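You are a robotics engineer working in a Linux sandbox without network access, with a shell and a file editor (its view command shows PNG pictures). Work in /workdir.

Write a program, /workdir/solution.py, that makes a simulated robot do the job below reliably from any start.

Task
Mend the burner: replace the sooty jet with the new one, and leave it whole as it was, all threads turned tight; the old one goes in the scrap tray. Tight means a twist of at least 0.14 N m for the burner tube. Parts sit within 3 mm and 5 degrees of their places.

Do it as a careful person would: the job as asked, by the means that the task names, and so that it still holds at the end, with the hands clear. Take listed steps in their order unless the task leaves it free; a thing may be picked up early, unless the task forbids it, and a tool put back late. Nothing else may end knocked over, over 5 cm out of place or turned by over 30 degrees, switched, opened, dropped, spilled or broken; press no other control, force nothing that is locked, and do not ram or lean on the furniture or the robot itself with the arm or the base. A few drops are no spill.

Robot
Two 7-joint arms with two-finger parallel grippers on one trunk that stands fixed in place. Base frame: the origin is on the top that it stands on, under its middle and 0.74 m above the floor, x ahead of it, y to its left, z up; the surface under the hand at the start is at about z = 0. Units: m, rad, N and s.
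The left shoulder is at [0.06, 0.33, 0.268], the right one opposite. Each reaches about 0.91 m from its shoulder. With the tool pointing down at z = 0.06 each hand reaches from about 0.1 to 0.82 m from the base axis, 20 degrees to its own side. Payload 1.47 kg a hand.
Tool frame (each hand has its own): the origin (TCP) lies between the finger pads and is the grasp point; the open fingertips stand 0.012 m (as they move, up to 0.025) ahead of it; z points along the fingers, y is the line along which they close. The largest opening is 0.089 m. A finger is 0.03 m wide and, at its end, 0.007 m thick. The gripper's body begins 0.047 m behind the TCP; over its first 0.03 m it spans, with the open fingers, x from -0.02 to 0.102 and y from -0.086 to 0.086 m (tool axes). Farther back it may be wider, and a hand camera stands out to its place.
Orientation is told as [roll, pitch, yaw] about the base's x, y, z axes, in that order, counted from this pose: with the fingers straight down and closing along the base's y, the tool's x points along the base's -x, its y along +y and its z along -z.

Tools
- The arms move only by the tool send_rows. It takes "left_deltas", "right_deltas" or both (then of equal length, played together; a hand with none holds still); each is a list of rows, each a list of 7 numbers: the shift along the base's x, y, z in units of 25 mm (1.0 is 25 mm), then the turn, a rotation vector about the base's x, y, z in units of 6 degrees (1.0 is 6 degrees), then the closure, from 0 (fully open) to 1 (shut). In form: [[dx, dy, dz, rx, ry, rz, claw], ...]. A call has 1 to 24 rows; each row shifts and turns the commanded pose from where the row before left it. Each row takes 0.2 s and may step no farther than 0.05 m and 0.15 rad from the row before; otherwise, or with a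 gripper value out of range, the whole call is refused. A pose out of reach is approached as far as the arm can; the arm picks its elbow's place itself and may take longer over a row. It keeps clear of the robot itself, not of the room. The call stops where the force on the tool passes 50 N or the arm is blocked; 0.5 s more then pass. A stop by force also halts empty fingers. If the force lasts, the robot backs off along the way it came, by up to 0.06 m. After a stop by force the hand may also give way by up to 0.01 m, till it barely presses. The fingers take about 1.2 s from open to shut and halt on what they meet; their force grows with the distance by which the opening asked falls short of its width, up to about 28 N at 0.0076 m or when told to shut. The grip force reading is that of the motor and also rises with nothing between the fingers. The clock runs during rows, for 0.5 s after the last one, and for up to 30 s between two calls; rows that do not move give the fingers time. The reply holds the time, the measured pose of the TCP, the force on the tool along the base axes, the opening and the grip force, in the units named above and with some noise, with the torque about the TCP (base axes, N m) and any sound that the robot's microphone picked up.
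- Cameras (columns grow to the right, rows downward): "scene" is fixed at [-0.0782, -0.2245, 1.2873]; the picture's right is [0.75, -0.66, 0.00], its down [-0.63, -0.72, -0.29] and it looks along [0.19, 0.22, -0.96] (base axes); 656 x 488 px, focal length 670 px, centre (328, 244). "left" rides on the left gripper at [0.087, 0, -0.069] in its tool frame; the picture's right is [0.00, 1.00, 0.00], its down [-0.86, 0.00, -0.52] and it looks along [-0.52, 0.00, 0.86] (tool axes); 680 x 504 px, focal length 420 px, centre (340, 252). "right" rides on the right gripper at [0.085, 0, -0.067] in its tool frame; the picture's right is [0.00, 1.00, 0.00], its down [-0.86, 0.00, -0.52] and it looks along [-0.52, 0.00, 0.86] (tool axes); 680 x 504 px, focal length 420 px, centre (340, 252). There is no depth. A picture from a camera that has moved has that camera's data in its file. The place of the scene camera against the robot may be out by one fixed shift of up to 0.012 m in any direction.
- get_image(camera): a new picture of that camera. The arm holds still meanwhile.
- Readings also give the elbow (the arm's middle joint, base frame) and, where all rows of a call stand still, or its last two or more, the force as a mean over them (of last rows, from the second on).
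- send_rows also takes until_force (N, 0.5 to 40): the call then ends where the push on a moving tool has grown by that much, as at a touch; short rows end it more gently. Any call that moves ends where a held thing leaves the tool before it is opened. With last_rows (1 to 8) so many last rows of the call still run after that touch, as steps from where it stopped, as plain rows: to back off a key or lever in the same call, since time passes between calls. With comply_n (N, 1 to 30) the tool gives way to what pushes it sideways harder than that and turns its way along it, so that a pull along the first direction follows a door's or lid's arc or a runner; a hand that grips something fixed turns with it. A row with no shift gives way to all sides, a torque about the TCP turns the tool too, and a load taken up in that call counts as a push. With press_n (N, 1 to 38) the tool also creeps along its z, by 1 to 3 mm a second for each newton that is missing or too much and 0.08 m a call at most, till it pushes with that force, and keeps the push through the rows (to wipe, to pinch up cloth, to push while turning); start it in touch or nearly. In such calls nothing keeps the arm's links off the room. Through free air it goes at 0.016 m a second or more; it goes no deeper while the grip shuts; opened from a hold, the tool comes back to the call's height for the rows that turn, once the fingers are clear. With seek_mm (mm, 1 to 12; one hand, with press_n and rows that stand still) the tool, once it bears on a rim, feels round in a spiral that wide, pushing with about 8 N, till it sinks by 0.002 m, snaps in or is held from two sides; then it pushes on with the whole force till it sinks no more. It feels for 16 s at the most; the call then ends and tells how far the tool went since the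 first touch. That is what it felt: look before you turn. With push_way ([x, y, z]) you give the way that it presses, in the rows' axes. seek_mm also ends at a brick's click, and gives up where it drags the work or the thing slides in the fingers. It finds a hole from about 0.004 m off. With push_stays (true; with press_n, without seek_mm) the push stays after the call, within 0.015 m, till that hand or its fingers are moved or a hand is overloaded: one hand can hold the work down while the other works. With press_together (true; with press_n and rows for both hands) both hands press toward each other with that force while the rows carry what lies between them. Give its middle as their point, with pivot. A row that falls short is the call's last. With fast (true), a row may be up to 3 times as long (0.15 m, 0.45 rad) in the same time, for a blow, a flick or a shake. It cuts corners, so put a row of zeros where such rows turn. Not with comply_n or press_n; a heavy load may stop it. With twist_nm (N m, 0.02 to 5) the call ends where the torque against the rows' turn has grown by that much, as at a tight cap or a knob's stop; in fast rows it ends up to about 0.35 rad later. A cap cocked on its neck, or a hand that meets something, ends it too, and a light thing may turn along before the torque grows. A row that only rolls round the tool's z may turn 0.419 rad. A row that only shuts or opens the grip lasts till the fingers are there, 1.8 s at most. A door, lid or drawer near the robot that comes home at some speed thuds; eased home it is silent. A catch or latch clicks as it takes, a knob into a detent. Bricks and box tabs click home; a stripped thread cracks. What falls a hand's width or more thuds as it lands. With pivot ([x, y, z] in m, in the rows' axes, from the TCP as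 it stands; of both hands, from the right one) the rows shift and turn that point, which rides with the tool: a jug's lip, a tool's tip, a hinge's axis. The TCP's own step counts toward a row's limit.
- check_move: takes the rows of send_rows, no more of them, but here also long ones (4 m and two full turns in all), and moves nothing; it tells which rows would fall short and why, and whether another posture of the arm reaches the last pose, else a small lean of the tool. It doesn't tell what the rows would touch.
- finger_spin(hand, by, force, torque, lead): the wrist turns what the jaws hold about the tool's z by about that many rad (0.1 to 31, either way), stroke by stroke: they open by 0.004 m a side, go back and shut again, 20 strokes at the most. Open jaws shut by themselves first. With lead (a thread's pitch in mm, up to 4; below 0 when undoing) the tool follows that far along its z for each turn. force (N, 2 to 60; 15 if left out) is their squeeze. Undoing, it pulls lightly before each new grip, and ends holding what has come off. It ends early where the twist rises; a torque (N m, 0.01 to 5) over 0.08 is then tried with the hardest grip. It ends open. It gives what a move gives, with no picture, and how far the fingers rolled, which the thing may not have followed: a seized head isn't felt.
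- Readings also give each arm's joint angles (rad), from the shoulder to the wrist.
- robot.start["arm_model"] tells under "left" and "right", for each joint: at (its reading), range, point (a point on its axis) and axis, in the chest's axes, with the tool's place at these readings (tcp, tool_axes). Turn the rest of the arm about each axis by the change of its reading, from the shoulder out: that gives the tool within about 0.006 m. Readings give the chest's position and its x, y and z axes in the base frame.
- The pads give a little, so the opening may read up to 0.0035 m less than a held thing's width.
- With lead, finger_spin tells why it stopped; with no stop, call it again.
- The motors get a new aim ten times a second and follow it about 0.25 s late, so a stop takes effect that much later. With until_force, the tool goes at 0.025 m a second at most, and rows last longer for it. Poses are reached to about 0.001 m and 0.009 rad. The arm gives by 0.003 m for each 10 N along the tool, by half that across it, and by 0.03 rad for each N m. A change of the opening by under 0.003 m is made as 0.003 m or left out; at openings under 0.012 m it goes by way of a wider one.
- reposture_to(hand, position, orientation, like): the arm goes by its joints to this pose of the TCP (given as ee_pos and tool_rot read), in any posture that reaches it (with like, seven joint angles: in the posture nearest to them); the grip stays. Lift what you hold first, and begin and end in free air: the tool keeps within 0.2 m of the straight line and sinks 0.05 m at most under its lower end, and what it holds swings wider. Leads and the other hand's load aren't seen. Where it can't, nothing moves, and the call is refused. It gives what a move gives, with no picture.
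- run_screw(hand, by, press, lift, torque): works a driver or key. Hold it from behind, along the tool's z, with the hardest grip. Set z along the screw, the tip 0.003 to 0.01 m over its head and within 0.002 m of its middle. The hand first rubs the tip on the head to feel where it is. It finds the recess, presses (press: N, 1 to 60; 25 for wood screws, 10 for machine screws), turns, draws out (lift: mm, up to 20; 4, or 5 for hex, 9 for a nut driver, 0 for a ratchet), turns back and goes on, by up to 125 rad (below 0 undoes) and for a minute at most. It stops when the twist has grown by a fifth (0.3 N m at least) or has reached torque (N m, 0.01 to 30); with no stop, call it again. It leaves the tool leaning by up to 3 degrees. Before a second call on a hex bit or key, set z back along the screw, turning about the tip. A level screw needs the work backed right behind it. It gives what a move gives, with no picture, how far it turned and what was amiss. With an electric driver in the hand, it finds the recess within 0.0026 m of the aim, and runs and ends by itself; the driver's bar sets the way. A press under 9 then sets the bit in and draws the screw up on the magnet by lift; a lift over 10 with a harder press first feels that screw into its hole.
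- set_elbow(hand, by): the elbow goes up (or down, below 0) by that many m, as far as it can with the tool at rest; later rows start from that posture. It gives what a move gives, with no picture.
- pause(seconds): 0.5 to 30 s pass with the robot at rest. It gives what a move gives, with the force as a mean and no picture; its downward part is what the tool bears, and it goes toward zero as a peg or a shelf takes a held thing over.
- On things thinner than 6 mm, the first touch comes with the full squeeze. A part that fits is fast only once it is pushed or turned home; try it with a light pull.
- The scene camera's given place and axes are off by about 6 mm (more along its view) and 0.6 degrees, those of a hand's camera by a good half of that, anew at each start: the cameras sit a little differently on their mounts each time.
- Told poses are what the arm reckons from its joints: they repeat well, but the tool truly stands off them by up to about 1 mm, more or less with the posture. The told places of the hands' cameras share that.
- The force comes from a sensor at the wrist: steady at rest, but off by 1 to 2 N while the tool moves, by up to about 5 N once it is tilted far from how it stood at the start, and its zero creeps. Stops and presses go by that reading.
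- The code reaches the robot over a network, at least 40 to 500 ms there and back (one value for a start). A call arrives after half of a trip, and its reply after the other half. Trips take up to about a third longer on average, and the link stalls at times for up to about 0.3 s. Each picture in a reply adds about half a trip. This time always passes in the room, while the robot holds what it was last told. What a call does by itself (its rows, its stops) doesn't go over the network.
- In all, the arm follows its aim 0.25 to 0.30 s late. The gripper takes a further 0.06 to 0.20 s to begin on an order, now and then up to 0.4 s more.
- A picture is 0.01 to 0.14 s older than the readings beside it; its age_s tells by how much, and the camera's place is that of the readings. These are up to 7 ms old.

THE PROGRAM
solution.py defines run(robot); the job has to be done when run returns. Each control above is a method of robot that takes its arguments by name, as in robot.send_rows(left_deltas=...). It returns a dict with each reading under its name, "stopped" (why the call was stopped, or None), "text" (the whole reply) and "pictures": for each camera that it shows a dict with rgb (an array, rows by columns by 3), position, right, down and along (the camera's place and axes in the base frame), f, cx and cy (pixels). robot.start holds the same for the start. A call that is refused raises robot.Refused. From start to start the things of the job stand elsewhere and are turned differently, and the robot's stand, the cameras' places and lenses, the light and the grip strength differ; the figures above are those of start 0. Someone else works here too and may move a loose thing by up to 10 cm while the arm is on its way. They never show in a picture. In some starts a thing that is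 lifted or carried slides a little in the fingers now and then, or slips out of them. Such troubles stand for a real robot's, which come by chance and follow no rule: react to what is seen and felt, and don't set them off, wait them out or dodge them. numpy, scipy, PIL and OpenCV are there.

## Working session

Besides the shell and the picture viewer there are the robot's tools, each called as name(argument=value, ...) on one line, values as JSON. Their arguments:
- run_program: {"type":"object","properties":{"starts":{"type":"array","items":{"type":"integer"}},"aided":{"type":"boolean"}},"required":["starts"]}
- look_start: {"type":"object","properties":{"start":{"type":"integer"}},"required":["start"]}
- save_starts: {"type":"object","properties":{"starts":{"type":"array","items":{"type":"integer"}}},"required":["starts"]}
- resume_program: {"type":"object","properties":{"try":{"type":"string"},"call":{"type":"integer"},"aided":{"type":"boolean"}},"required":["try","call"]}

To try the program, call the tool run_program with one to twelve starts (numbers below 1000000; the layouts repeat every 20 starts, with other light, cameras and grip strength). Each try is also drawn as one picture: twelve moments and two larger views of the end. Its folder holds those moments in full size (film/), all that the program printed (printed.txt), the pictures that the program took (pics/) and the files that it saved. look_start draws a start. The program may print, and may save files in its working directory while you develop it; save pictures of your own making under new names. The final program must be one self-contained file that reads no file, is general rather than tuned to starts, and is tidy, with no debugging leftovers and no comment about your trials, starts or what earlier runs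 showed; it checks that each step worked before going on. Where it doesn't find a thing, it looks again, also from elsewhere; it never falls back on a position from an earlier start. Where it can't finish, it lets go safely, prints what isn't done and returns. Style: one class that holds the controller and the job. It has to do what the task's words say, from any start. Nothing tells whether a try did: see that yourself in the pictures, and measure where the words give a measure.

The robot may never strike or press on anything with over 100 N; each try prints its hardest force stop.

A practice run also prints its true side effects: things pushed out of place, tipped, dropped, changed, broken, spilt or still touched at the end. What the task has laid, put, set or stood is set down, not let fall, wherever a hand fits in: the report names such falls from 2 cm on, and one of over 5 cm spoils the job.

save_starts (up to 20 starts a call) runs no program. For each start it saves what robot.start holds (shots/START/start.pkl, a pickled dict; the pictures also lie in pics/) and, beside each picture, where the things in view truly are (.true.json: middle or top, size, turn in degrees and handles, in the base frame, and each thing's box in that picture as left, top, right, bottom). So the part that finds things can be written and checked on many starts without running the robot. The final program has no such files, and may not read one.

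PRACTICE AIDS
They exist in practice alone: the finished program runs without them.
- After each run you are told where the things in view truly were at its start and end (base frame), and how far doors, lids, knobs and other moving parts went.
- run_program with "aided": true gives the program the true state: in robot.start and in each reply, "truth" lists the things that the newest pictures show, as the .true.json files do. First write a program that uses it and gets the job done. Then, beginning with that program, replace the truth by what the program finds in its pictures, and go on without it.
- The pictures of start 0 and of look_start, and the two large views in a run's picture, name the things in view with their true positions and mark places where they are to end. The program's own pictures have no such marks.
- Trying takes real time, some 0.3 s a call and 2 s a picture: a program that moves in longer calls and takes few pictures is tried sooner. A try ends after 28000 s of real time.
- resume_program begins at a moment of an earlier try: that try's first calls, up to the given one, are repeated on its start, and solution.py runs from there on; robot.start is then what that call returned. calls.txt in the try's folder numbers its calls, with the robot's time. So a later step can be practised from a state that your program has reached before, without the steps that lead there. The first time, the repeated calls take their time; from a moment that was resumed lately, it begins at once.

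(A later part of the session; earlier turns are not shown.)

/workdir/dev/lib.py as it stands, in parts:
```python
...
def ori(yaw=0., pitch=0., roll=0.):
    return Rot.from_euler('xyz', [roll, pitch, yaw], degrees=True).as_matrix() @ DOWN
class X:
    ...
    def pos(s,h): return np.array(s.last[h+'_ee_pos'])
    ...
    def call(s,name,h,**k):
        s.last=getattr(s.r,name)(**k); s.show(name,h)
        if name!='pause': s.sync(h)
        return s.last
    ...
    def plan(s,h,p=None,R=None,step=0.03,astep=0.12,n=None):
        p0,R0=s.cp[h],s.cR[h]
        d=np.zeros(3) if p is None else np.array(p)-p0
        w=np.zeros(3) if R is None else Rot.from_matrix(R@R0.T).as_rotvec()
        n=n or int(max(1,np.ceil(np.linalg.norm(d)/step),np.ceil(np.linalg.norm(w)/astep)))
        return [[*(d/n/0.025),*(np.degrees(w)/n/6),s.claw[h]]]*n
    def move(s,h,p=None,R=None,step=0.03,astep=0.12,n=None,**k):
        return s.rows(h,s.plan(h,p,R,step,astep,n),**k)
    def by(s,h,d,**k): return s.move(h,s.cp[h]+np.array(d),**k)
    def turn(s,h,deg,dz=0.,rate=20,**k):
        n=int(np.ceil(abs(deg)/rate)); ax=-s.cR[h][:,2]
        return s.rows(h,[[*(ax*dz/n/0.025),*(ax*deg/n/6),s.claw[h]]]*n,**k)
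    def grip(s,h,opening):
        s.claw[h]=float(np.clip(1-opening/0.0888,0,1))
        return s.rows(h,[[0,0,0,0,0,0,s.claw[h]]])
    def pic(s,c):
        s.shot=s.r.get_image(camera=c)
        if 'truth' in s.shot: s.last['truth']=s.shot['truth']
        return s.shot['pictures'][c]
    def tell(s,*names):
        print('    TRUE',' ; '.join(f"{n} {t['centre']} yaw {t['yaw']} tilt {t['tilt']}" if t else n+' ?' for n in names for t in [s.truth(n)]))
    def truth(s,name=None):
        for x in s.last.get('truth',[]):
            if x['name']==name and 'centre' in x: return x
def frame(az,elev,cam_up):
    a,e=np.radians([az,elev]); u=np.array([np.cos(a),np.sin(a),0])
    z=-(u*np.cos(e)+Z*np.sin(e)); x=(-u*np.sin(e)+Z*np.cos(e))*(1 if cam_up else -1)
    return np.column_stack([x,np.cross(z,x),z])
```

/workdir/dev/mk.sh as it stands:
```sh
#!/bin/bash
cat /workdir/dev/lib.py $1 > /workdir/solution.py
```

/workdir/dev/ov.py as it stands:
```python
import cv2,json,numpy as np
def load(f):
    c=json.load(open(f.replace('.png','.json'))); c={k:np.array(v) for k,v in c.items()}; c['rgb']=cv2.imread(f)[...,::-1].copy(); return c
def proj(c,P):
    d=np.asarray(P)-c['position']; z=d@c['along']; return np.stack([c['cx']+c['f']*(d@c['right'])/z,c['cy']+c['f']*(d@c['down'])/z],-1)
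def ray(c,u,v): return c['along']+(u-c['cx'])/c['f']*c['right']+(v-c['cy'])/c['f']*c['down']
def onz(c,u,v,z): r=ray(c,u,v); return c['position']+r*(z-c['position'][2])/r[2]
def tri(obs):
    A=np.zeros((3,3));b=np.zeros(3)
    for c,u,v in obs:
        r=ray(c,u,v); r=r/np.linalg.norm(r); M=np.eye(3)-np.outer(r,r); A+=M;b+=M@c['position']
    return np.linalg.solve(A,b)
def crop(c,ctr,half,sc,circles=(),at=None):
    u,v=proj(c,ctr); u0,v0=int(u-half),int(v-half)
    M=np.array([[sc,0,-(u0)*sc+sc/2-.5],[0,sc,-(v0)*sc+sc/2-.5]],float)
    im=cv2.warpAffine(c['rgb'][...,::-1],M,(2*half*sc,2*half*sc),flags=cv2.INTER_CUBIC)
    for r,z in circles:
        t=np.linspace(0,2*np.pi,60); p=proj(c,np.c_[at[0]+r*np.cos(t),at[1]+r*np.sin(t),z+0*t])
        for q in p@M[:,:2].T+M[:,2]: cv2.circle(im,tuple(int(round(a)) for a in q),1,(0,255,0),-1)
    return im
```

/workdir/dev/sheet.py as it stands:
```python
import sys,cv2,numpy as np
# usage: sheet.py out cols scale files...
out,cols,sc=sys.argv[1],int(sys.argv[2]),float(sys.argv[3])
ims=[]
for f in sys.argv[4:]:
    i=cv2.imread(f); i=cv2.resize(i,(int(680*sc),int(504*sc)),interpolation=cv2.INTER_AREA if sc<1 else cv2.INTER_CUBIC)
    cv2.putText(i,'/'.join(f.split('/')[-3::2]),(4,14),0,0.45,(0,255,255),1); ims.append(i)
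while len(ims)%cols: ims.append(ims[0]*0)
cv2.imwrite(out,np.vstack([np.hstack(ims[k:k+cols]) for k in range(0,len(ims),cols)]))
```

View /workdir/dev/a.png

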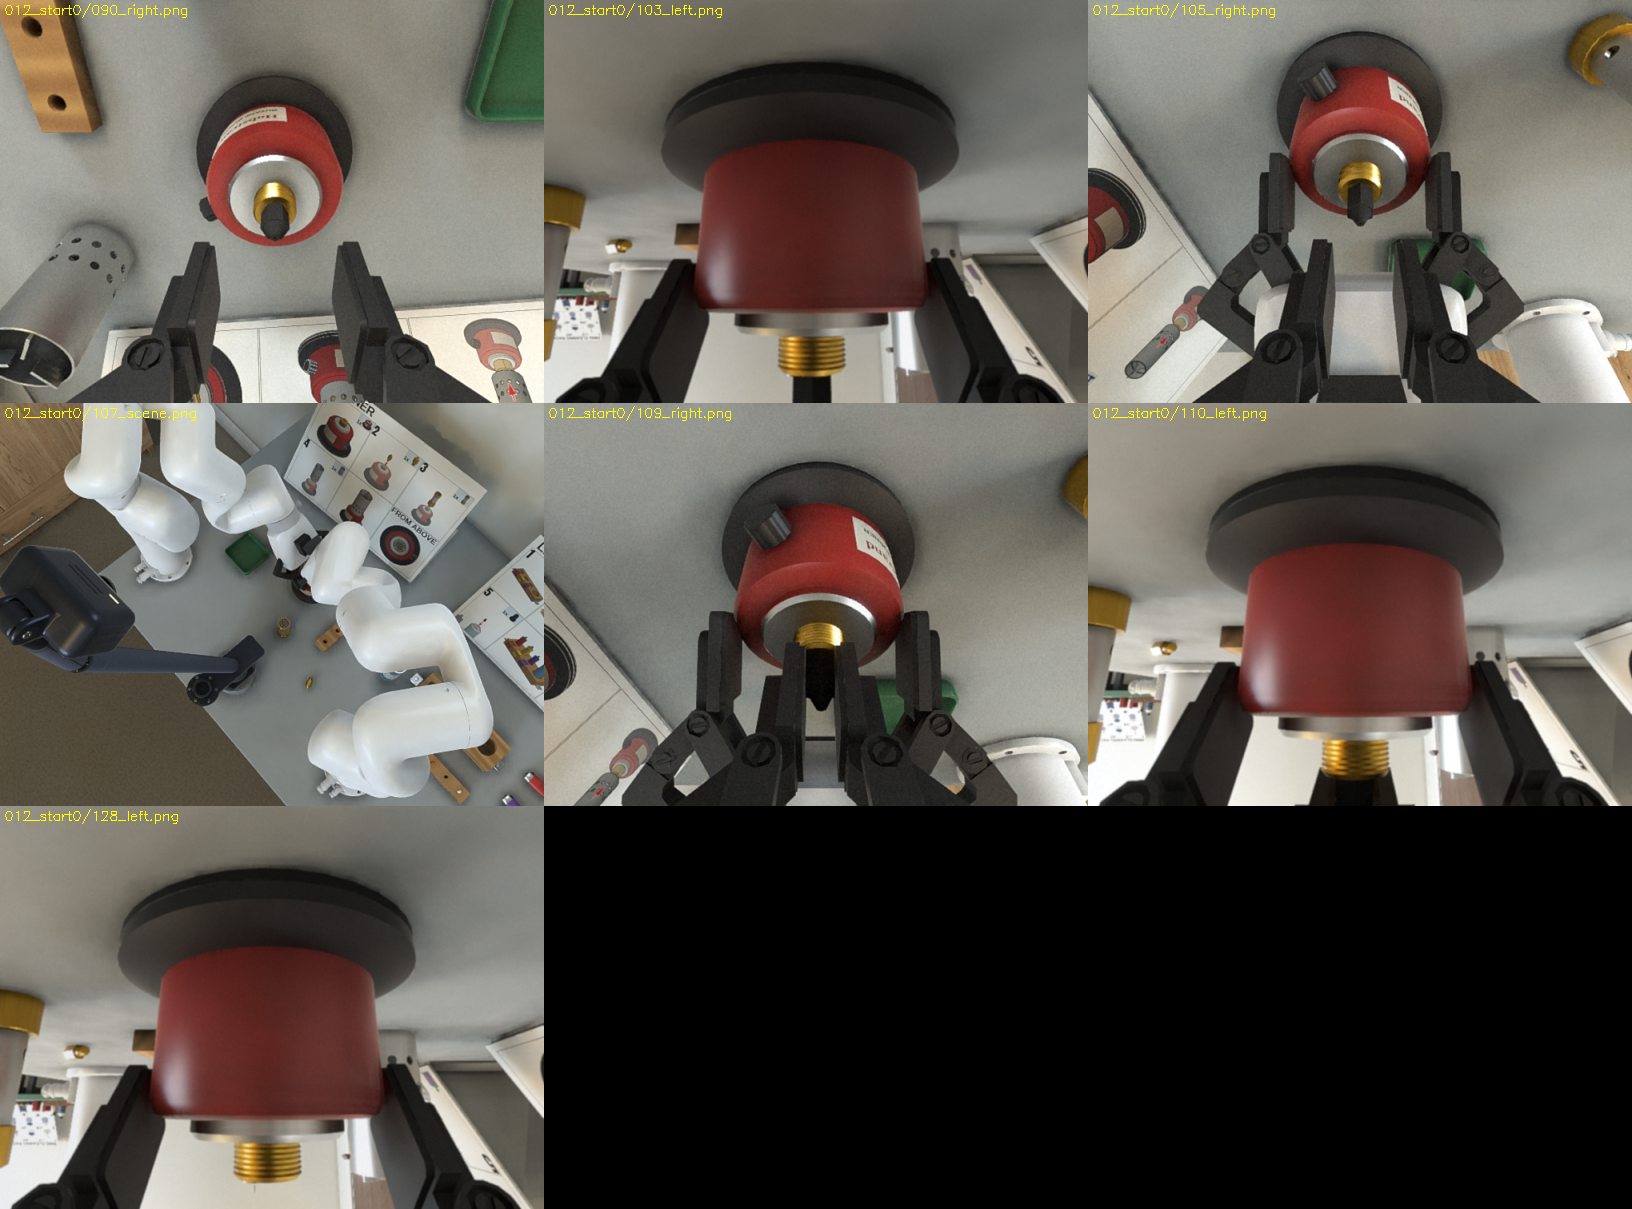

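View /workdir/dev/leaf.png

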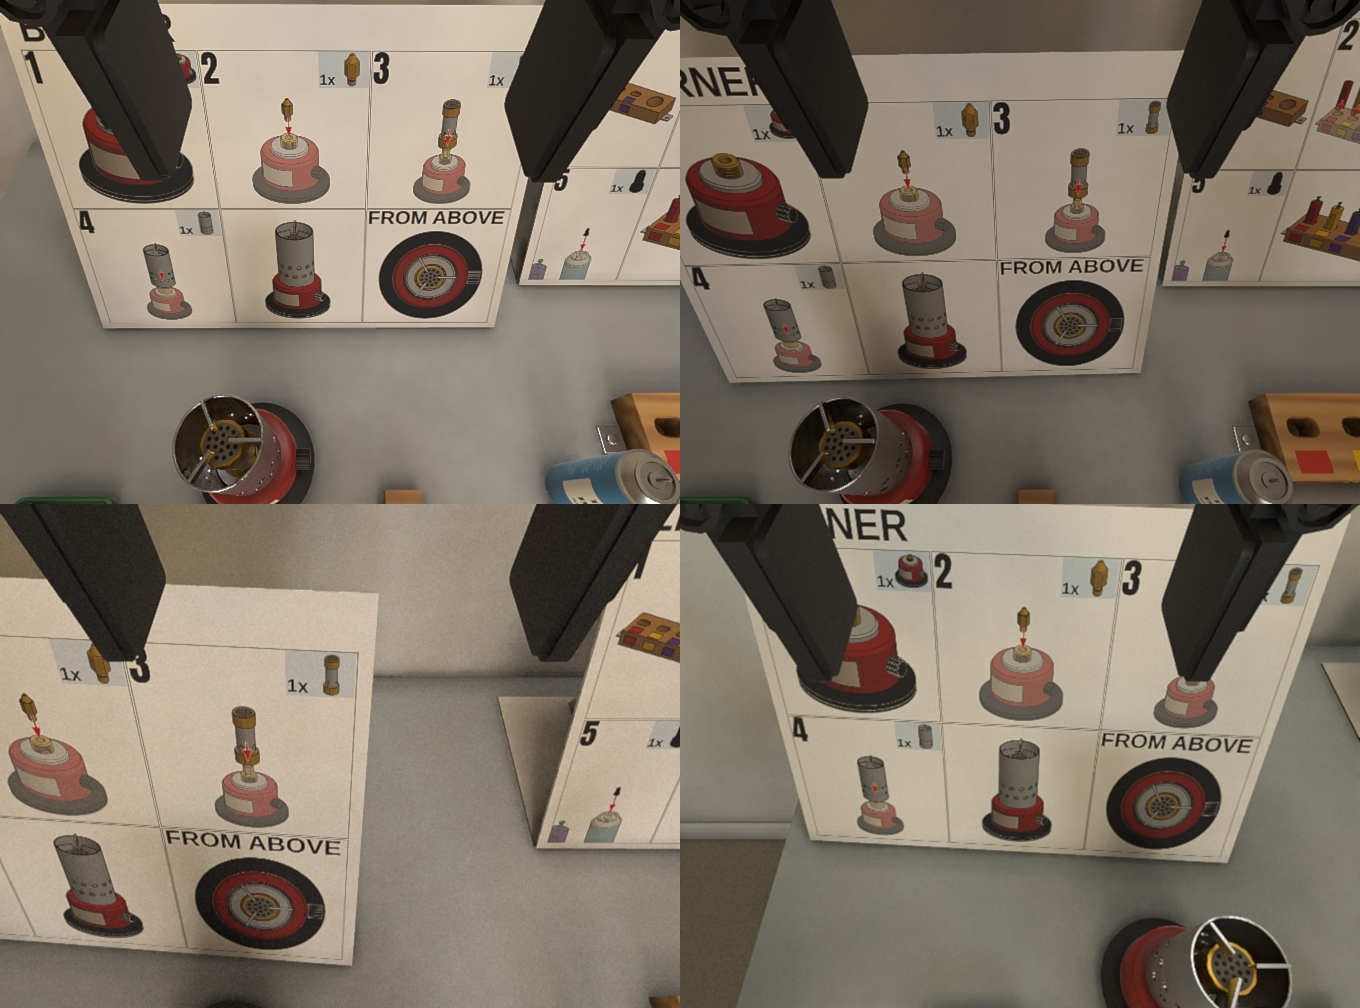

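```bash
cd /workdir; cat > dev/e9.py <<'EOF'
def U(az): return np.array([np.cos(np.radians(az)),np.sin(np.radians(az)),0])
def run(robot):
    x=X(robot); x.quiet=True
    h,g='right','left'
    x.by(h,[0,0,0.08])
    x.grip(g,0.0888); x.by(g,-x.cR[g][:,2]*0.06); x.move(g,[0.25,0.42,0.25],ori(270))
    x.pic('scene'); x.tell('bench burner','wind shield','burner tube','new jet','scrap tray')
    T=np.array([0.215,0.205,0])
    x.move(h,T+0.2*Z,ori(-225)); x.move(h,T+0.06*Z); x.quiet=False
    x.move(h,T+0.03*Z,step=0.003,until_force=3); x.grip(h,0.03); x.by(h,[0,0,0.03]); x.pic(h); x.tell('sooty jet')
    x.quiet=True
    x.move(h,T+0.22*Z); 
    J=np.array([0.113,-0.131,0]); az=-148
    x.move(h,[0.2,-0.05,0.22],ori(-120)); x.move(h,J+0.15*Z,ori(az+180-180)); x.pic(h); x.tell('new jet'); print(x.last['right_joint angles'])
    x.move(h,J+0.06*Z); x.pic(h); x.tell('new jet')
EOF
dev/mk.sh dev/e9.py
```

```text
(no output)
```

resume_program(try="012_start0", call=100, aided=true)

```text
start 0: the program ran to its end; ended at 167 s after 17 calls; force stops 0; side effects: none; picture: runs/013_start0/film.png
truly, at the start (base frame, m): wind shield middle [0.285, 0.045, 0.109], turned -90.0 degrees; new jet middle [0.113, -0.131, 0.006], turned -45.0 degrees; burner tube middle [0.285, 0.045, 0.104], turned -90.0 degrees; scrap tray top [0.215, 0.205, 0.004], turned -90.0 degrees; bench burner middle [0.285, 0.045, 0.038], turned -90.0 degrees; burner leaflet middle [0.538, 0.105, 0.133], turned -84.0 degrees; small gas can middle [0.265, -0.235, 0.07], turned -90.0 degrees; scrap tray middle [0.215, 0.205, 0.009], turned -90.0 degrees
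truly, at the end (base frame, m): wind shield middle [0.369, -0.1, 0.051], turned -90.0 degrees; new jet middle [0.113, -0.131, 0.006], turned -45.0 degrees; burner tube middle [0.15, 0.0, 0.04], turned 62.0 degrees; sooty jet middle [0.202, 0.219, 0.01], turned 63.0 degrees; scrap tray top [0.215, 0.205, 0.004], turned -90.0 degrees; small gas can middle [0.265, -0.235, 0.07], turned -90.0 degrees; bench burner middle [0.284, 0.045, 0.038], turned -62.0 degrees; scrap tray middle [0.215, 0.205, 0.009], turned -90.0 degrees
    TRUE bench burner [0.284, 0.045, 0.038] yaw -62.0 tilt 0 ; wind shield [0.369, -0.1, 0.051] yaw -90.0 tilt 0 ; burner tube [0.15, 0.0, 0.04] yaw 62.0 tilt 0 ; new jet [0.113, -0.131, 0.006] yaw -45.0 tilt 90 ; scrap tray [0.215, 0.205, 0.009] yaw -90.0 tilt 0
[rows] t=155.1 r p=[216.6 205.3  43. ] r=[ -0.1   0.1 134.6] F=[0.0, 0.5, 0.3] T=[-0.03, 0.0, 0.0] op=12.0 gf=28.0 stopped in row 8 (right hand): the force on the tool changed by as much as was asked; the commanded pose now lies on the row's line, as far along as the tool got
[rows] t=157.1 r p=[216.  204.5  43.1] r=[ -0.1   0.1 134.6] F=[-0.1, 0.3, 0.1] T=[-0.04, -0.02, 0.0] op=30.0 gf=0.0 
[rows] t=157.9 r p=[215.4 204.4  73.1] r=[ -0.2   0.1 134.6] F=[-0.1, 0.2, 0.0] T=[-0.03, -0.03, 0.0] op=30.0 gf=0.0 
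    TRUE sooty jet [0.202, 0.219, 0.01] yaw 63.0 tilt 90
    TRUE new jet [0.113, -0.131, 0.006] yaw -45.0 tilt 90
[0.773, -1.091, 0.55, 2.967, 0.51, 1.244, 0.307]
    TRUE new jet [0.113, -0.131, 0.006] yaw -45.0 tilt 90
```

```bash
cd /workdir; python dev/sheet.py dev/a.png 2 1 runs/013_start0/pics/*.png; tail -3 runs/013_start0/calls.txt
```

```text
115 165.3 s get_image
116 167.0 s send_rows
117 167.1 s get_image
```

View /workdir/dev/a.png

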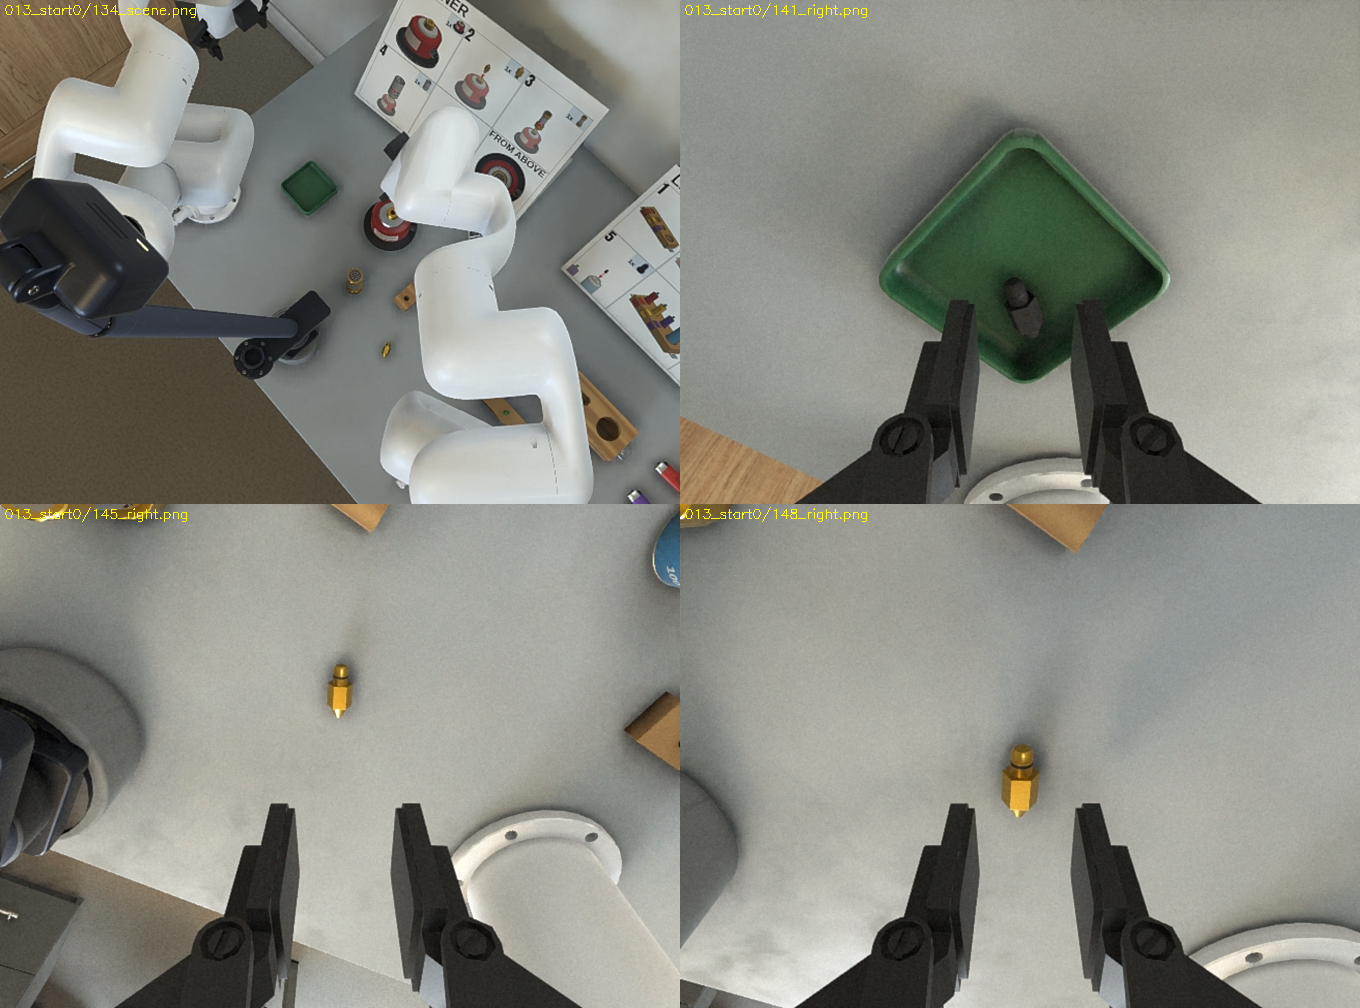

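```bash
cd /workdir; cat > dev/e10.py <<'EOF'
def U(az): return np.array([np.cos(np.radians(az)),np.sin(np.radians(az)),0])
def run(robot):
    x=X(robot); x.quiet=True
    h,g='right','left'
    J=np.array([0.113,-0.131,0]); az=-148
    x.move(h,J+U(az)*0.002+0.04*Z,ori(az)); x.quiet=False
    x.move(h,J+U(az)*0.002+0.0265*Z,step=0.004,until_force=3); x.grip(h,0); x.pic(h); x.tell('new jet')
    x.by(h,[0,0,0.04]); x.pic(h); x.tell('new jet')
    S=np.array([0.16,-0.12,0])
    x.move(h,S+0.06*Z,ori(0)); x.move(h,S+0.034*Z); x.move(h,S+0.024*Z,step=0.002,until_force=2); x.grip(h,0.028); x.pic(h); x.tell('new jet')
    x.by(h,[0,0,0.02])
    R=frame(0,45,True)
    # lower corner of the finger: tool (-0.015, 0, 0.025)
    corner=S+U(0)*0.004+0.001*Z
    p=corner-R@np.array([-0.015,0,0.025])
    x.move(h,p+0.02*Z,R); x.pic(h); print(x.last['right_joint angles'])
    x.move(h,p-0.004*Z,R,step=0.002,until_force=2); x.by(h,[0,0,0.001]); x.pic(h); x.tell('new jet'); print('planned',p)
    x.grip(h,0); x.pic(h); x.tell('new jet')
    x.by(h,[0,0,0.03]); x.pic(h); x.tell('new jet')
    x.quiet=True
    x.move(h,[0.2,-0.1,0.16],ori(0))
    B=np.array([0.284,0.045,0])
    R=frame(180,45,False)
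    print(robot.check_move(right_deltas=x.plan(h,B+0.14*Z,R))['text'][:300])
    x.move(h,B+0.14*Z+[-0.005,0,0],R); x.pic(h); x.tell('new jet','bench burner'); print(x.last['right_joint angles'])
    x.move(g,B+[0,0.14,0.2],frame(90,55,False)); x.pic(g); x.pic('scene')
EOF
dev/mk.sh dev/e10.py
```

```text
(no output)
```

resume_program(try="013_start0", call=116, aided=true)

```text
start 0: the program ran to its end; ended at 199 s after 28 calls; force stops 0; side effects: none; picture: runs/014_start0/film.png
truly, at the start (base frame, m): wind shield middle [0.285, 0.045, 0.109], turned -90.0 degrees; new jet middle [0.113, -0.131, 0.006], turned -45.0 degrees; burner tube middle [0.285, 0.045, 0.104], turned -90.0 degrees; scrap tray top [0.215, 0.205, 0.004], turned -90.0 degrees; bench burner middle [0.285, 0.045, 0.038], turned -90.0 degrees; burner leaflet middle [0.538, 0.105, 0.133], turned -84.0 degrees; small gas can middle [0.265, -0.235, 0.07], turned -90.0 degrees; scrap tray middle [0.215, 0.205, 0.009], turned -90.0 degrees
truly, at the end (base frame, m): wind shield middle [0.369, -0.1, 0.051], turned -90.0 degrees; new jet middle [0.076, -0.172, 0.006], turned 180.0 degrees; burner tube middle [0.15, 0.0, 0.04], turned 62.0 degrees; sooty jet middle [0.195, 0.21, 0.01], turned -97.0 degrees; scrap tray top [0.215, 0.205, 0.004], turned -90.0 degrees; bench burner middle [0.284, 0.045, 0.038], turned -62.0 degrees; scrap tray middle [0.215, 0.205, 0.009], turned -90.0 degrees; burner leaflet middle [0.538, 0.105, 0.133], turned -84.0 degrees; small gas can middle [0.265, -0.235, 0.07], turned -90.0 degrees; thumbtack middle [0.195, -0.315, 0.016], turned -90.0 degrees; thumbtack middle [0.195, -0.355, 0.016], turned -90.0 degrees
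rows] t=171.5 r p=[ 111.6 -131.5   26.3] r=[  -0.1    0.3 -147.7] F=[-0.1, 0.0, 0.3] T=[0.02, -0.01, 0.01] op=13.7 gf=28.1 
    TRUE new jet [0.113, -0.131, 0.006] yaw 112.0 tilt 90
[rows] t=172.7 r p=[ 111.1 -131.7   66.2] r=[  -0.1    0.3 -147.7] F=[-0.1, 0.2, -0.3] T=[-0.02, -0.03, 0.0] op=13.7 gf=28.0 
    TRUE new jet [0.113, -0.131, 0.046] yaw 113.0 tilt 90
[rows] t=175.9 r p=[ 136.8 -125.3   62.6] r=[ -0.4   0.2 -70.7] F=[-0.1, 0.2, 0.0] T=[-0.03, -0.04, 0.01] op=0.0 gf=22.6 stopped in row 12 (right hand): the held thing left the tool; the commanded pose is now the measured one
[rows] t=177.0 r p=[ 159.9 -119.9   34.1] r=[ -0.4   0.1 -70.8] F=[-0.1, -0.3, -0.2] T=[0.05, -0.02, 0.01] op=0.0 gf=22.5 
[rows] t=179.1 r p=[ 160.3 -120.1   24.4] r=[ -0.3   0.2 -70.8] F=[-0.3, 0.2, 0.8] T=[0.02, -0.04, 0.01] op=0.0 gf=22.3 stopped in row 6 (right hand): the force on the tool changed by as much as was asked; the commanded pose now lies on the row's line, as far along as the tool got
[rows] t=180.6 r p=[ 160.4 -120.3   24.9] r=[ -0.3   0.1 -70.8] F=[-0.6, -0.5, 2.7] T=[-0.03, -0.03, -0.01] op=28.1 gf=0.0 
    TRUE new jet [0.076, -0.172, 0.006] yaw 180.0 tilt 90
[rows] t=181.6 r p=[ 159.9 -120.1   44.8] r=[ -0.2   0.3 -70.7] F=[0.0, 0.3, 0.0] T=[-0.03, -0.03, 0.0] op=28.1 gf=0.0 
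[rows] t=184.6 r p=[ 170.6 -120.    49.2] r=[ 0.1 45.2 -0.1] F=[0.0, 0.1, 0.4] T=[-0.01, -0.05, 0.02] op=28.1 gf=0.1 
[2.251, -1.112, -1.749, 2.583, -0.593, 1.204, -1.89]
[rows] t=187.8 r p=[ 170.9 -120.3   28.6] r=[ 0.  45.1 -0.2] F=[0.1, 0.3, 0.8] T=[-0.01, -0.07, 0.02] op=28.1 gf=0.2 stopped in row 12 (right hand): the force on the tool changed by as much as was asked; the commanded pose now lies on the row's line, as far along as the tool got
[rows] t=188.7 r p=[ 170.7 -120.4   29.4] r=[-0.1 45.1 -0.3] F=[0.0, 0.2, 0.4] T=[-0.02, -0.05, 0.03] op=28.1 gf=0.0 
    TRUE new jet [0.076, -0.172, 0.006] yaw 180.0 tilt 90
planned [ 0.1711 -0.12    0.0293]
[rows] t=190.3 r p=[ 170.7 -120.2   29.4] r=[-0.1 45.1  0.2] F=[0.1, 0.3, 0.6] T=[-0.04, -0.06, 0.04] op=0.0 gf=23.0 
    TRUE new jet [0.076, -0.172, 0.006] yaw 180.0 tilt 90
[rows] t=191.3 r p=[ 170.5 -120.7   59.4] r=[ 0.  45.   0.2] F=[0.2, 0.3, 0.3] T=[-0.03, -0.03, 0.04] op=0.0 gf=22.3 
    TRUE new jet [0.076, -0.172, 0.006] yaw 180.0 tilt 90
every row is in reach
    TRUE new jet [0.076, -0.172, 0.006] yaw 180.0 tilt 90 ; bench burner [0.284, 0.045, 0.038] yaw -62.0 tilt 0
[2.178, -0.028, -0.841, 2.475, -1.145, 0.878, -0.942]
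```

```bash
cd /workdir; head -5 runs/014_start0/printed.txt; ls runs/014_start0/pics/*.png; python dev/sheet.py dev/a.png 3 0.8 $(ls runs/014_start0/pics/*.png | sed -n '1,4p;8,11p'); tail -30 runs/014_start0/calls.txt | head -12
```

```text
[rows] t=170.1 r p=[ 111.6 -131.5   26.3] r=[  -0.1    0.3 -147.7] F=[0.0, -0.1, 0.2] T=[0.02, -0.01, 0.01] op=30.0 gf=0.0 
[rows] t=171.5 r p=[ 111.6 -131.5   26.3] r=[  -0.1    0.3 -147.7] F=[-0.1, 0.0, 0.3] T=[0.02, -0.01, 0.01] op=13.7 gf=28.1 
    TRUE new jet [0.113, -0.131, 0.006] yaw 112.0 tilt 90
[rows] t=172.7 r p=[ 111.1 -131.7   66.2] r=[  -0.1    0.3 -147.7] F=[-0.1, 0.2, -0.3] T=[-0.02, -0.03, 0.0] op=13.7 gf=28.0 
    TRUE new jet [0.113, -0.131, 0.046] yaw 113.0 tilt 90
runs/014_start0/pics/153_right.png
runs/014_start0/pics/155_right.png
runs/014_start0/pics/161_right.png
runs/014_start0/pics/164_right.png
runs/014_start0/pics/168_right.png
runs/014_start0/pics/170_right.png
runs/014_start0/pics/172_right.png
runs/014_start0/pics/176_right.png
runs/014_start0/pics/179_left.png
runs/014_start0/pics/180_scene.png
115 165.6 s get_image
116 167.2 s send_rows
117 168.6 s send_rows
118 170.1 s send_rows
119 171.5 s send_rows
120 171.6 s get_image
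121 172.7 s send_rows
122 172.8 s get_image
123 175.9 s send_rows
124 177.0 s send_rows
125 179.1 s send_rows
126 180.6 s send_rows
```

View /workdir/dev/a.png

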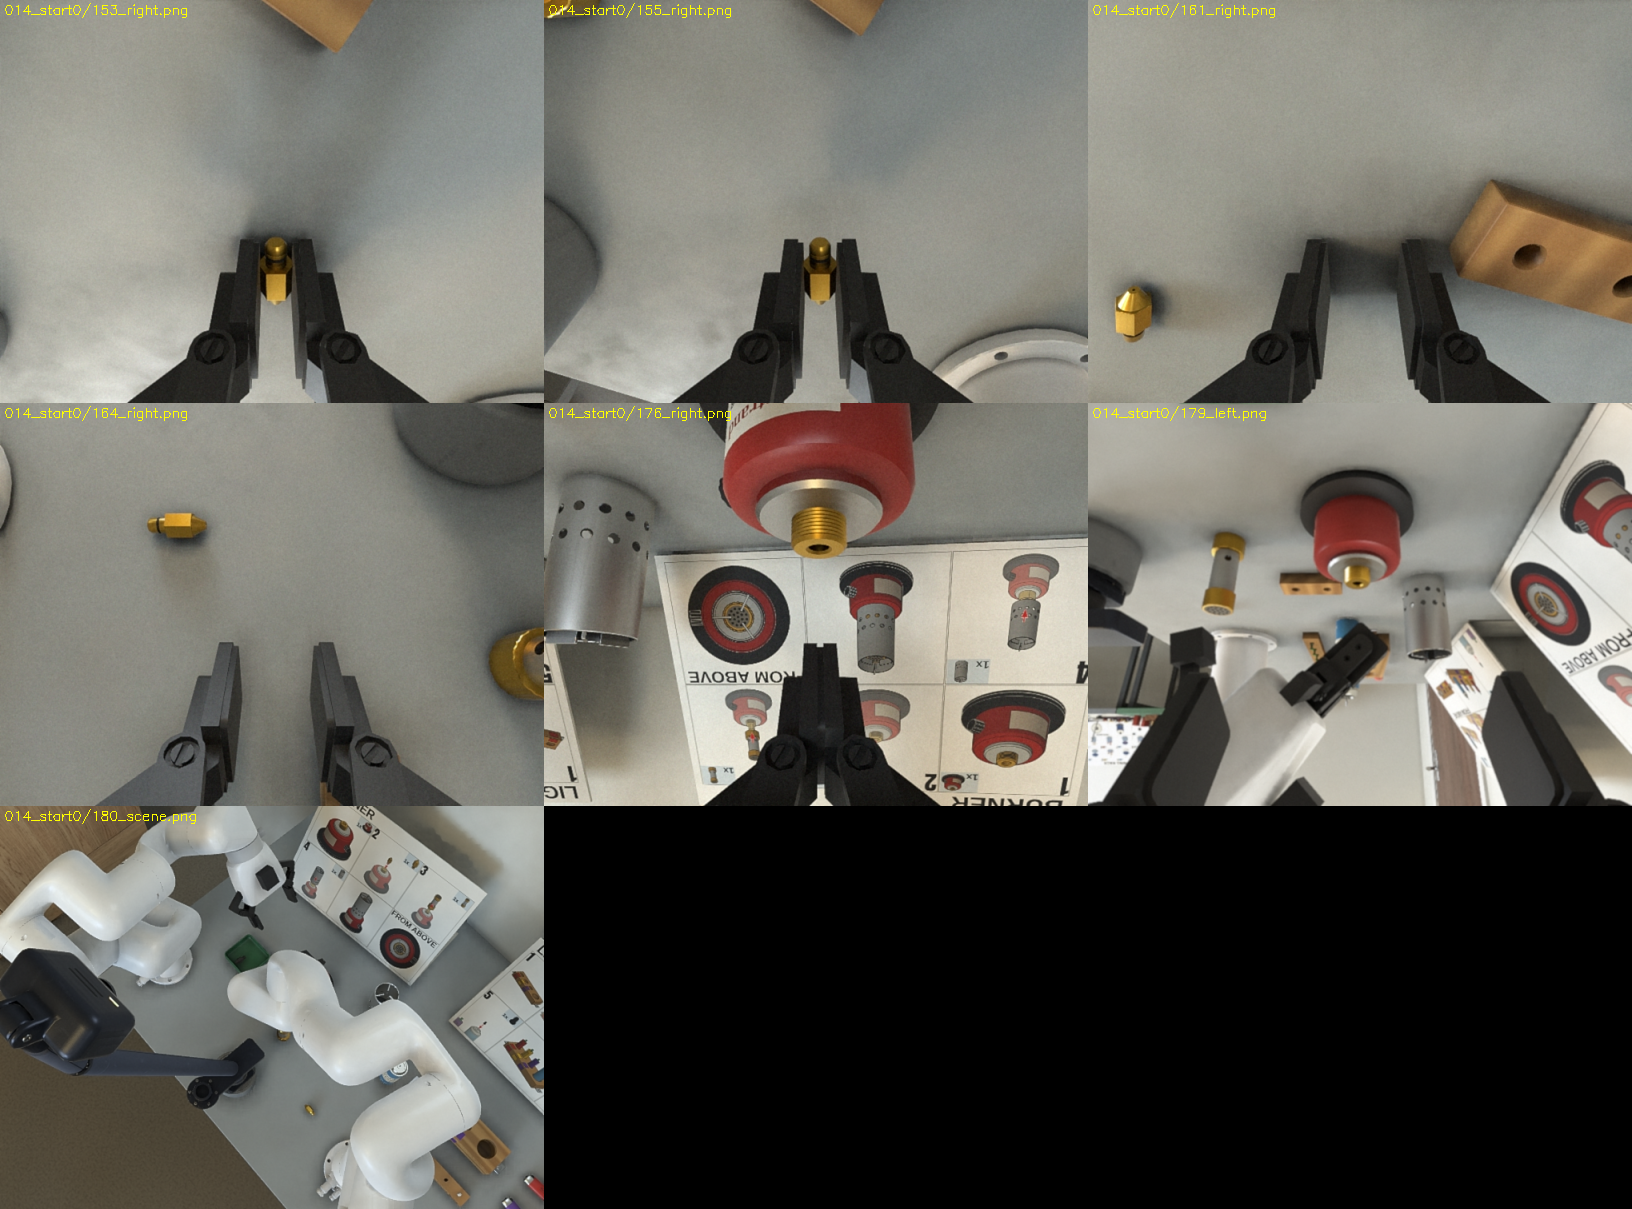

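```bash
cd /workdir; cat > dev/e11.py <<'EOF'
def run(robot):
    x=X(robot); x.quiet=True
    h,g='right','left'
    x.grip(h,0)
    def watch(n):
        o=[]
        for i in range(n):
            x.call('pause',h,seconds=0.5); o.append(round(x.last['right_opening']*1000,1))
        print(o)
    watch(8)
    x.by(h,[0,0,0.003]); watch(16); x.pic(h); x.tell('new jet')
EOF
dev/mk.sh dev/e11.py
```

```text
(no output)
```

resume_program(try="014_start0", call=118, aided=true)

```text
start 0: the program ran to its end; ended at 199 s after 27 calls; force stops 0; side effects: bn jet is still touched; picture: runs/015_start0/film.png
truly, at the start (base frame, m): wind shield middle [0.285, 0.045, 0.109], turned -90.0 degrees; new jet middle [0.113, -0.131, 0.006], turned -45.0 degrees; burner tube middle [0.285, 0.045, 0.104], turned -90.0 degrees; scrap tray top [0.215, 0.205, 0.004], turned -90.0 degrees; bench burner middle [0.285, 0.045, 0.038], turned -90.0 degrees; burner leaflet middle [0.538, 0.105, 0.133], turned -84.0 degrees; small gas can middle [0.265, -0.235, 0.07], turned -90.0 degrees; scrap tray middle [0.215, 0.205, 0.009], turned -90.0 degrees
truly, at the end (base frame, m): wind shield middle [0.369, -0.1, 0.051], turned -90.0 degrees; new jet middle [0.113, -0.131, 0.009], turned 112.0 degrees; burner tube middle [0.15, 0.0, 0.04], turned 62.0 degrees; sooty jet middle [0.195, 0.21, 0.01], turned -97.0 degrees; scrap tray top [0.215, 0.205, 0.004], turned -90.0 degrees; small gas can middle [0.265, -0.235, 0.07], turned -90.0 degrees; bench burner middle [0.284, 0.045, 0.038], turned -62.0 degrees; scrap tray middle [0.215, 0.205, 0.009], turned -90.0 degrees
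[13.7, 13.7, 13.7, 13.7, 13.7, 13.7, 13.7, 13.7]
[13.7, 13.7, 13.7, 13.7, 13.7, 13.7, 13.7, 13.7, 13.7, 13.7, 13.7, 13.7, 13.7, 13.7, 13.7, 13.7]
    TRUE new jet [0.113, -0.131, 0.009] yaw 112.0 tilt 90
```

```bash
cd /workdir; cat > dev/e11.py <<'EOF'
def run(robot):
    x=X(robot); x.quiet=True
    h,g='right','left'
    def watch(n):
        o=[]
        for i in range(n):
            x.call('pause',h,seconds=0.5); o.append(round(x.last['right_opening']*1000,1))
        print(o)
    watch(8); x.pic(h); x.tell('new jet')
    for i in range(6):
        x.by(h,[0.01,0.002,0]); print(x.last['right_opening'],end=' ')
    x.pic(h); x.tell('new jet')
    for i in range(7):
        x.turn(h,20,rate=7); print(x.last['right_opening'],end=' ')
        if x.last['stopped']: break
    x.pic(h); x.tell('new jet')
EOF
dev/mk.sh dev/e11.py
```

```text
(no output)
```

resume_program(try="014_start0", call=122, aided=true)

```text
start 0: the program ran to its end; ended at 196 s after 24 calls; force stops 0; side effects: bn jet is still touched; picture: runs/016_start0/film.png
truly, at the start (base frame, m): wind shield middle [0.285, 0.045, 0.109], turned -90.0 degrees; new jet middle [0.113, -0.131, 0.006], turned -45.0 degrees; burner tube middle [0.285, 0.045, 0.104], turned -90.0 degrees; scrap tray top [0.215, 0.205, 0.004], turned -90.0 degrees; bench burner middle [0.285, 0.045, 0.038], turned -90.0 degrees; burner leaflet middle [0.538, 0.105, 0.133], turned -84.0 degrees; small gas can middle [0.265, -0.235, 0.07], turned -90.0 degrees; scrap tray middle [0.215, 0.205, 0.009], turned -90.0 degrees
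truly, at the end (base frame, m): wind shield middle [0.369, -0.1, 0.051], turned -90.0 degrees; new jet middle [0.171, -0.12, 0.046], turned -131.0 degrees; burner tube middle [0.15, 0.0, 0.04], turned 62.0 degrees; sooty jet middle [0.195, 0.21, 0.01], turned -97.0 degrees; scrap tray top [0.215, 0.205, 0.004], turned -90.0 degrees; small gas can middle [0.265, -0.235, 0.07], turned -90.0 degrees; bench burner middle [0.284, 0.045, 0.038], turned -62.0 degrees; scrap tray middle [0.215, 0.205, 0.009], turned -90.0 degrees; burner leaflet middle [0.538, 0.105, 0.133], turned -84.0 degrees
[13.7, 13.7, 13.7, 13.7, 13.7, 13.7, 13.7, 13.7]
    TRUE new jet [0.113, -0.131, 0.046] yaw 115.0 tilt 90
0.0137 0.0137 0.0137 0.0137 0.0137 0.0137     TRUE new jet [0.173, -0.119, 0.046] yaw 114.0 tilt 90
0.0137 0.0137 0.0137 0.0137 0.0137 0.0137 0.0137     TRUE new jet [0.171, -0.12, 0.046] yaw -131.0 tilt 89
```

```bash
cd /workdir; cat > dev/e11.py <<'EOF'
def run(robot):
    x=X(robot); x.quiet=True
    h,g='right','left'
    x.call('pause',h,seconds=1.0)
    p0=x.cp[h].copy(); R0=x.cR[h].copy()
    S=np.array([0.16,-0.12,0])
    for i in range(3):
        x.move(h,S+0.06*Z,ori(0)); x.pic(h); x.tell('new jet'); print(x.last['right_opening'],x.last['right_joint angles'])
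        if x.last['stopped']: break
        x.move(h,p0,R0); x.pic(h); x.tell('new jet'); print(x.last['right_opening'],x.last['right_joint angles'])
        if x.last['stopped']: break
EOF
dev/mk.sh dev/e11.py
```

```text
(no output)
```

resume_program(try="014_start0", call=122, aided=true)

```text
start 0: the program ran to its end; ended at 179 s after 3 calls; force stops 0; side effects: none; picture: runs/017_start0/film.png
truly, at the start (base frame, m): wind shield middle [0.285, 0.045, 0.109], turned -90.0 degrees; new jet middle [0.113, -0.131, 0.006], turned -45.0 degrees; burner tube middle [0.285, 0.045, 0.104], turned -90.0 degrees; scrap tray top [0.215, 0.205, 0.004], turned -90.0 degrees; bench burner middle [0.285, 0.045, 0.038], turned -90.0 degrees; burner leaflet middle [0.538, 0.105, 0.133], turned -84.0 degrees; small gas can middle [0.265, -0.235, 0.07], turned -90.0 degrees; scrap tray middle [0.215, 0.205, 0.009], turned -90.0 degrees
truly, at the end (base frame, m): wind shield middle [0.369, -0.1, 0.051], turned -90.0 degrees; new jet middle [0.158, -0.116, 0.006], turned 61.0 degrees; burner tube middle [0.15, 0.0, 0.04], turned 62.0 degrees; sooty jet middle [0.195, 0.21, 0.01], turned -97.0 degrees; scrap tray top [0.215, 0.205, 0.004], turned -90.0 degrees; small gas can middle [0.265, -0.235, 0.07], turned -90.0 degrees; bench burner middle [0.284, 0.045, 0.038], turned -62.0 degrees; scrap tray middle [0.215, 0.205, 0.009], turned -90.0 degrees; burner leaflet middle [0.538, 0.105, 0.133], turned -84.0 degrees
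[rows] t=179.1 r p=[ 156.3 -120.8   60.5] r=[  0.1   0.1 -12.1] F=[0.1, 0.1, 0.2] T=[-0.03, -0.01, 0.0] op=0.0 gf=22.6 stopped in row 21 (right hand): the held thing left the tool; the commanded pose is now the measured one
    TRUE new jet [0.158, -0.116, 0.006] yaw 61.0 tilt 90
0.0 [1.927, -0.808, -1.044, 3.005, -0.941, 0.881, -1.157]
```

```bash
cd /workdir; cat > dev/e11.py <<'EOF'
def U(az): return np.array([np.cos(np.radians(az)),np.sin(np.radians(az)),0])
def run(robot):
    x=X(robot); x.quiet=True
    h,g='right','left'
    def watch(n):
        o=[round(x.last['right_opening']*1000,1)]
        for i in range(n):
            x.call('pause',h,seconds=0.5); o.append(round(x.last['right_opening']*1000,1))
        print(o,x.last['right_wrist_force'])
    az=-148; J=np.array([0.113,-0.131,0])+U(az)*0.002
    x.grip(h,0.019)
    for roll in (6,10,14):
        R=Rot.from_rotvec(U(az)*np.radians(roll)).as_matrix()@ori(az)
        p=J+0.006*Z-R[:,2]*0.020
        x.move(h,p-R[:,2]*0.008,R); x.move(h,p+R[:,2]*0.003,R,step=0.002,until_force=2); x.by(h,[0,0,0.0008]); print(roll,'depth',(x.pos(h)-p)@R[:,2])
        x.grip(h,0); watch(4); x.pic(h); x.tell('new jet')
        x.by(h,[0,0,0.0015]); watch(4)
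        x.grip(h,0.019); x.pic(h); x.tell('new jet'); J=np.array(x.truth('new jet')['centre'])*[1,1,0]+U(az)*0.002
EOF
dev/mk.sh dev/e11.py
```

```text
(no output)
```

resume_program(try="014_start0", call=118, aided=true)

```text
start 0: the program ran to its end; ended at 220 s after 49 calls; force stops 0; side effects: none; picture: runs/018_start0/film.png
truly, at the start (base frame, m): wind shield middle [0.285, 0.045, 0.109], turned -90.0 degrees; new jet middle [0.113, -0.131, 0.006], turned -45.0 degrees; burner tube middle [0.285, 0.045, 0.104], turned -90.0 degrees; scrap tray top [0.215, 0.205, 0.004], turned -90.0 degrees; bench burner middle [0.285, 0.045, 0.038], turned -90.0 degrees; burner leaflet middle [0.538, 0.105, 0.133], turned -84.0 degrees; small gas can middle [0.265, -0.235, 0.07], turned -90.0 degrees; scrap tray middle [0.215, 0.205, 0.009], turned -90.0 degrees
truly, at the end (base frame, m): wind shield middle [0.369, -0.1, 0.051], turned -90.0 degrees; new jet middle [0.113, -0.13, 0.006], turned -43.0 degrees; burner tube middle [0.15, 0.0, 0.04], turned 62.0 degrees; sooty jet middle [0.195, 0.21, 0.01], turned -97.0 degrees; scrap tray top [0.215, 0.205, 0.004], turned -90.0 degrees; small gas can middle [0.265, -0.235, 0.07], turned -90.0 degrees; bench burner middle [0.284, 0.045, 0.038], turned -62.0 degrees; scrap tray middle [0.215, 0.205, 0.009], turned -90.0 degrees
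[rows] t=174.0 r p=[ 109.9 -130.8   26.6] r=[   6.     0.1 -148.3] F=[0.1, -0.1, 0.8] T=[-0.01, 0.02, 0.0] op=18.7 gf=0.1 stopped in row 6 (right hand): the force on the tool changed by as much as was asked; the commanded pose now lies on the row's line, as far along as the tool got
6 depth -0.0018459212881751126
[13.7, 13.7, 13.7, 13.7, 13.7] [0.0, 0.1, -0.1]
    TRUE new jet [0.114, -0.131, 0.006] yaw -14.0 tilt 90
[13.7, 13.7, 13.7, 13.7, 13.7] [-0.1, 0.3, -0.3]
    TRUE new jet [0.113, -0.131, 0.006] yaw -43.0 tilt 90
[rows] t=190.1 r p=[ 109.  -128.8   27.3] r=[  10.    -0.1 -147.8] F=[0.2, -0.4, 1.1] T=[-0.01, -0.02, 0.0] op=19.2 gf=0.1 stopped in row 5 (right hand): the force on the tool changed by as much as was asked; the commanded pose now lies on the row's line, as far along as the tool got
10 depth -0.0028198702855325272
[12.7, 12.7, 12.7, 12.7, 12.7] [0.1, -0.1, 1.7]
    TRUE new jet [0.114, -0.131, 0.006] yaw -58.0 tilt 90
[12.7, 12.7, 12.7, 12.7, 12.7] [-0.1, 0.1, -0.1]
    TRUE new jet [0.113, -0.13, 0.006] yaw -42.0 tilt 90
[rows] t=206.4 r p=[ 109.6 -125.8   28.2] r=[  13.8   -0.1 -148.2] F=[-0.2, -0.2, 0.8] T=[0.02, -0.04, 0.01] op=19.6 gf=0.0 stopped in row 5 (right hand): the force on the tool changed by as much as was asked; the commanded pose now lies on the row's line, as far along as the tool got
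14 depth -0.003818662938619227
[12.7, 12.7, 12.7, 12.7, 12.7] [-0.1, 0.0, 0.0]
    TRUE new jet [0.113, -0.131, 0.006] yaw -56.0 tilt 90
[12.7, 12.7, 12.7, 12.7, 12.7] [-0.5, -0.1, 0.2]
    TRUE new jet [0.113, -0.13, 0.006] yaw -43.0 tilt 90
```

```bash
cd /workdir; cat > /tmp/m.py <<'EOF'
import sys; sys.path.insert(0,'dev')
from ov import *
ims=[]
for f,P in [('runs/014_start0/pics/164_right.png',[0.076,-0.172,0.006]),('runs/013_start0/pics/148_right.png',[0.113,-0.131,0.006]),('runs/014_start0/pics/161_right.png',[0.076,-0.172,0.006])]:
    c=load(f); ims.append(crop(c,np.array(P),55,5)); print(np.linalg.norm(np.array(P)-c['position']),(np.array(P)-c['position'])@c['along'],c['f'])
cv2.imwrite('dev/a.png',np.hstack(ims))
EOF
python /tmp/m.py
```

```text
0.18016176064859044 0.16700030999999999 420.0
0.14804533089564156 0.14773891 420.0
0.16848085944700067 0.13004223999999998 420.0
```

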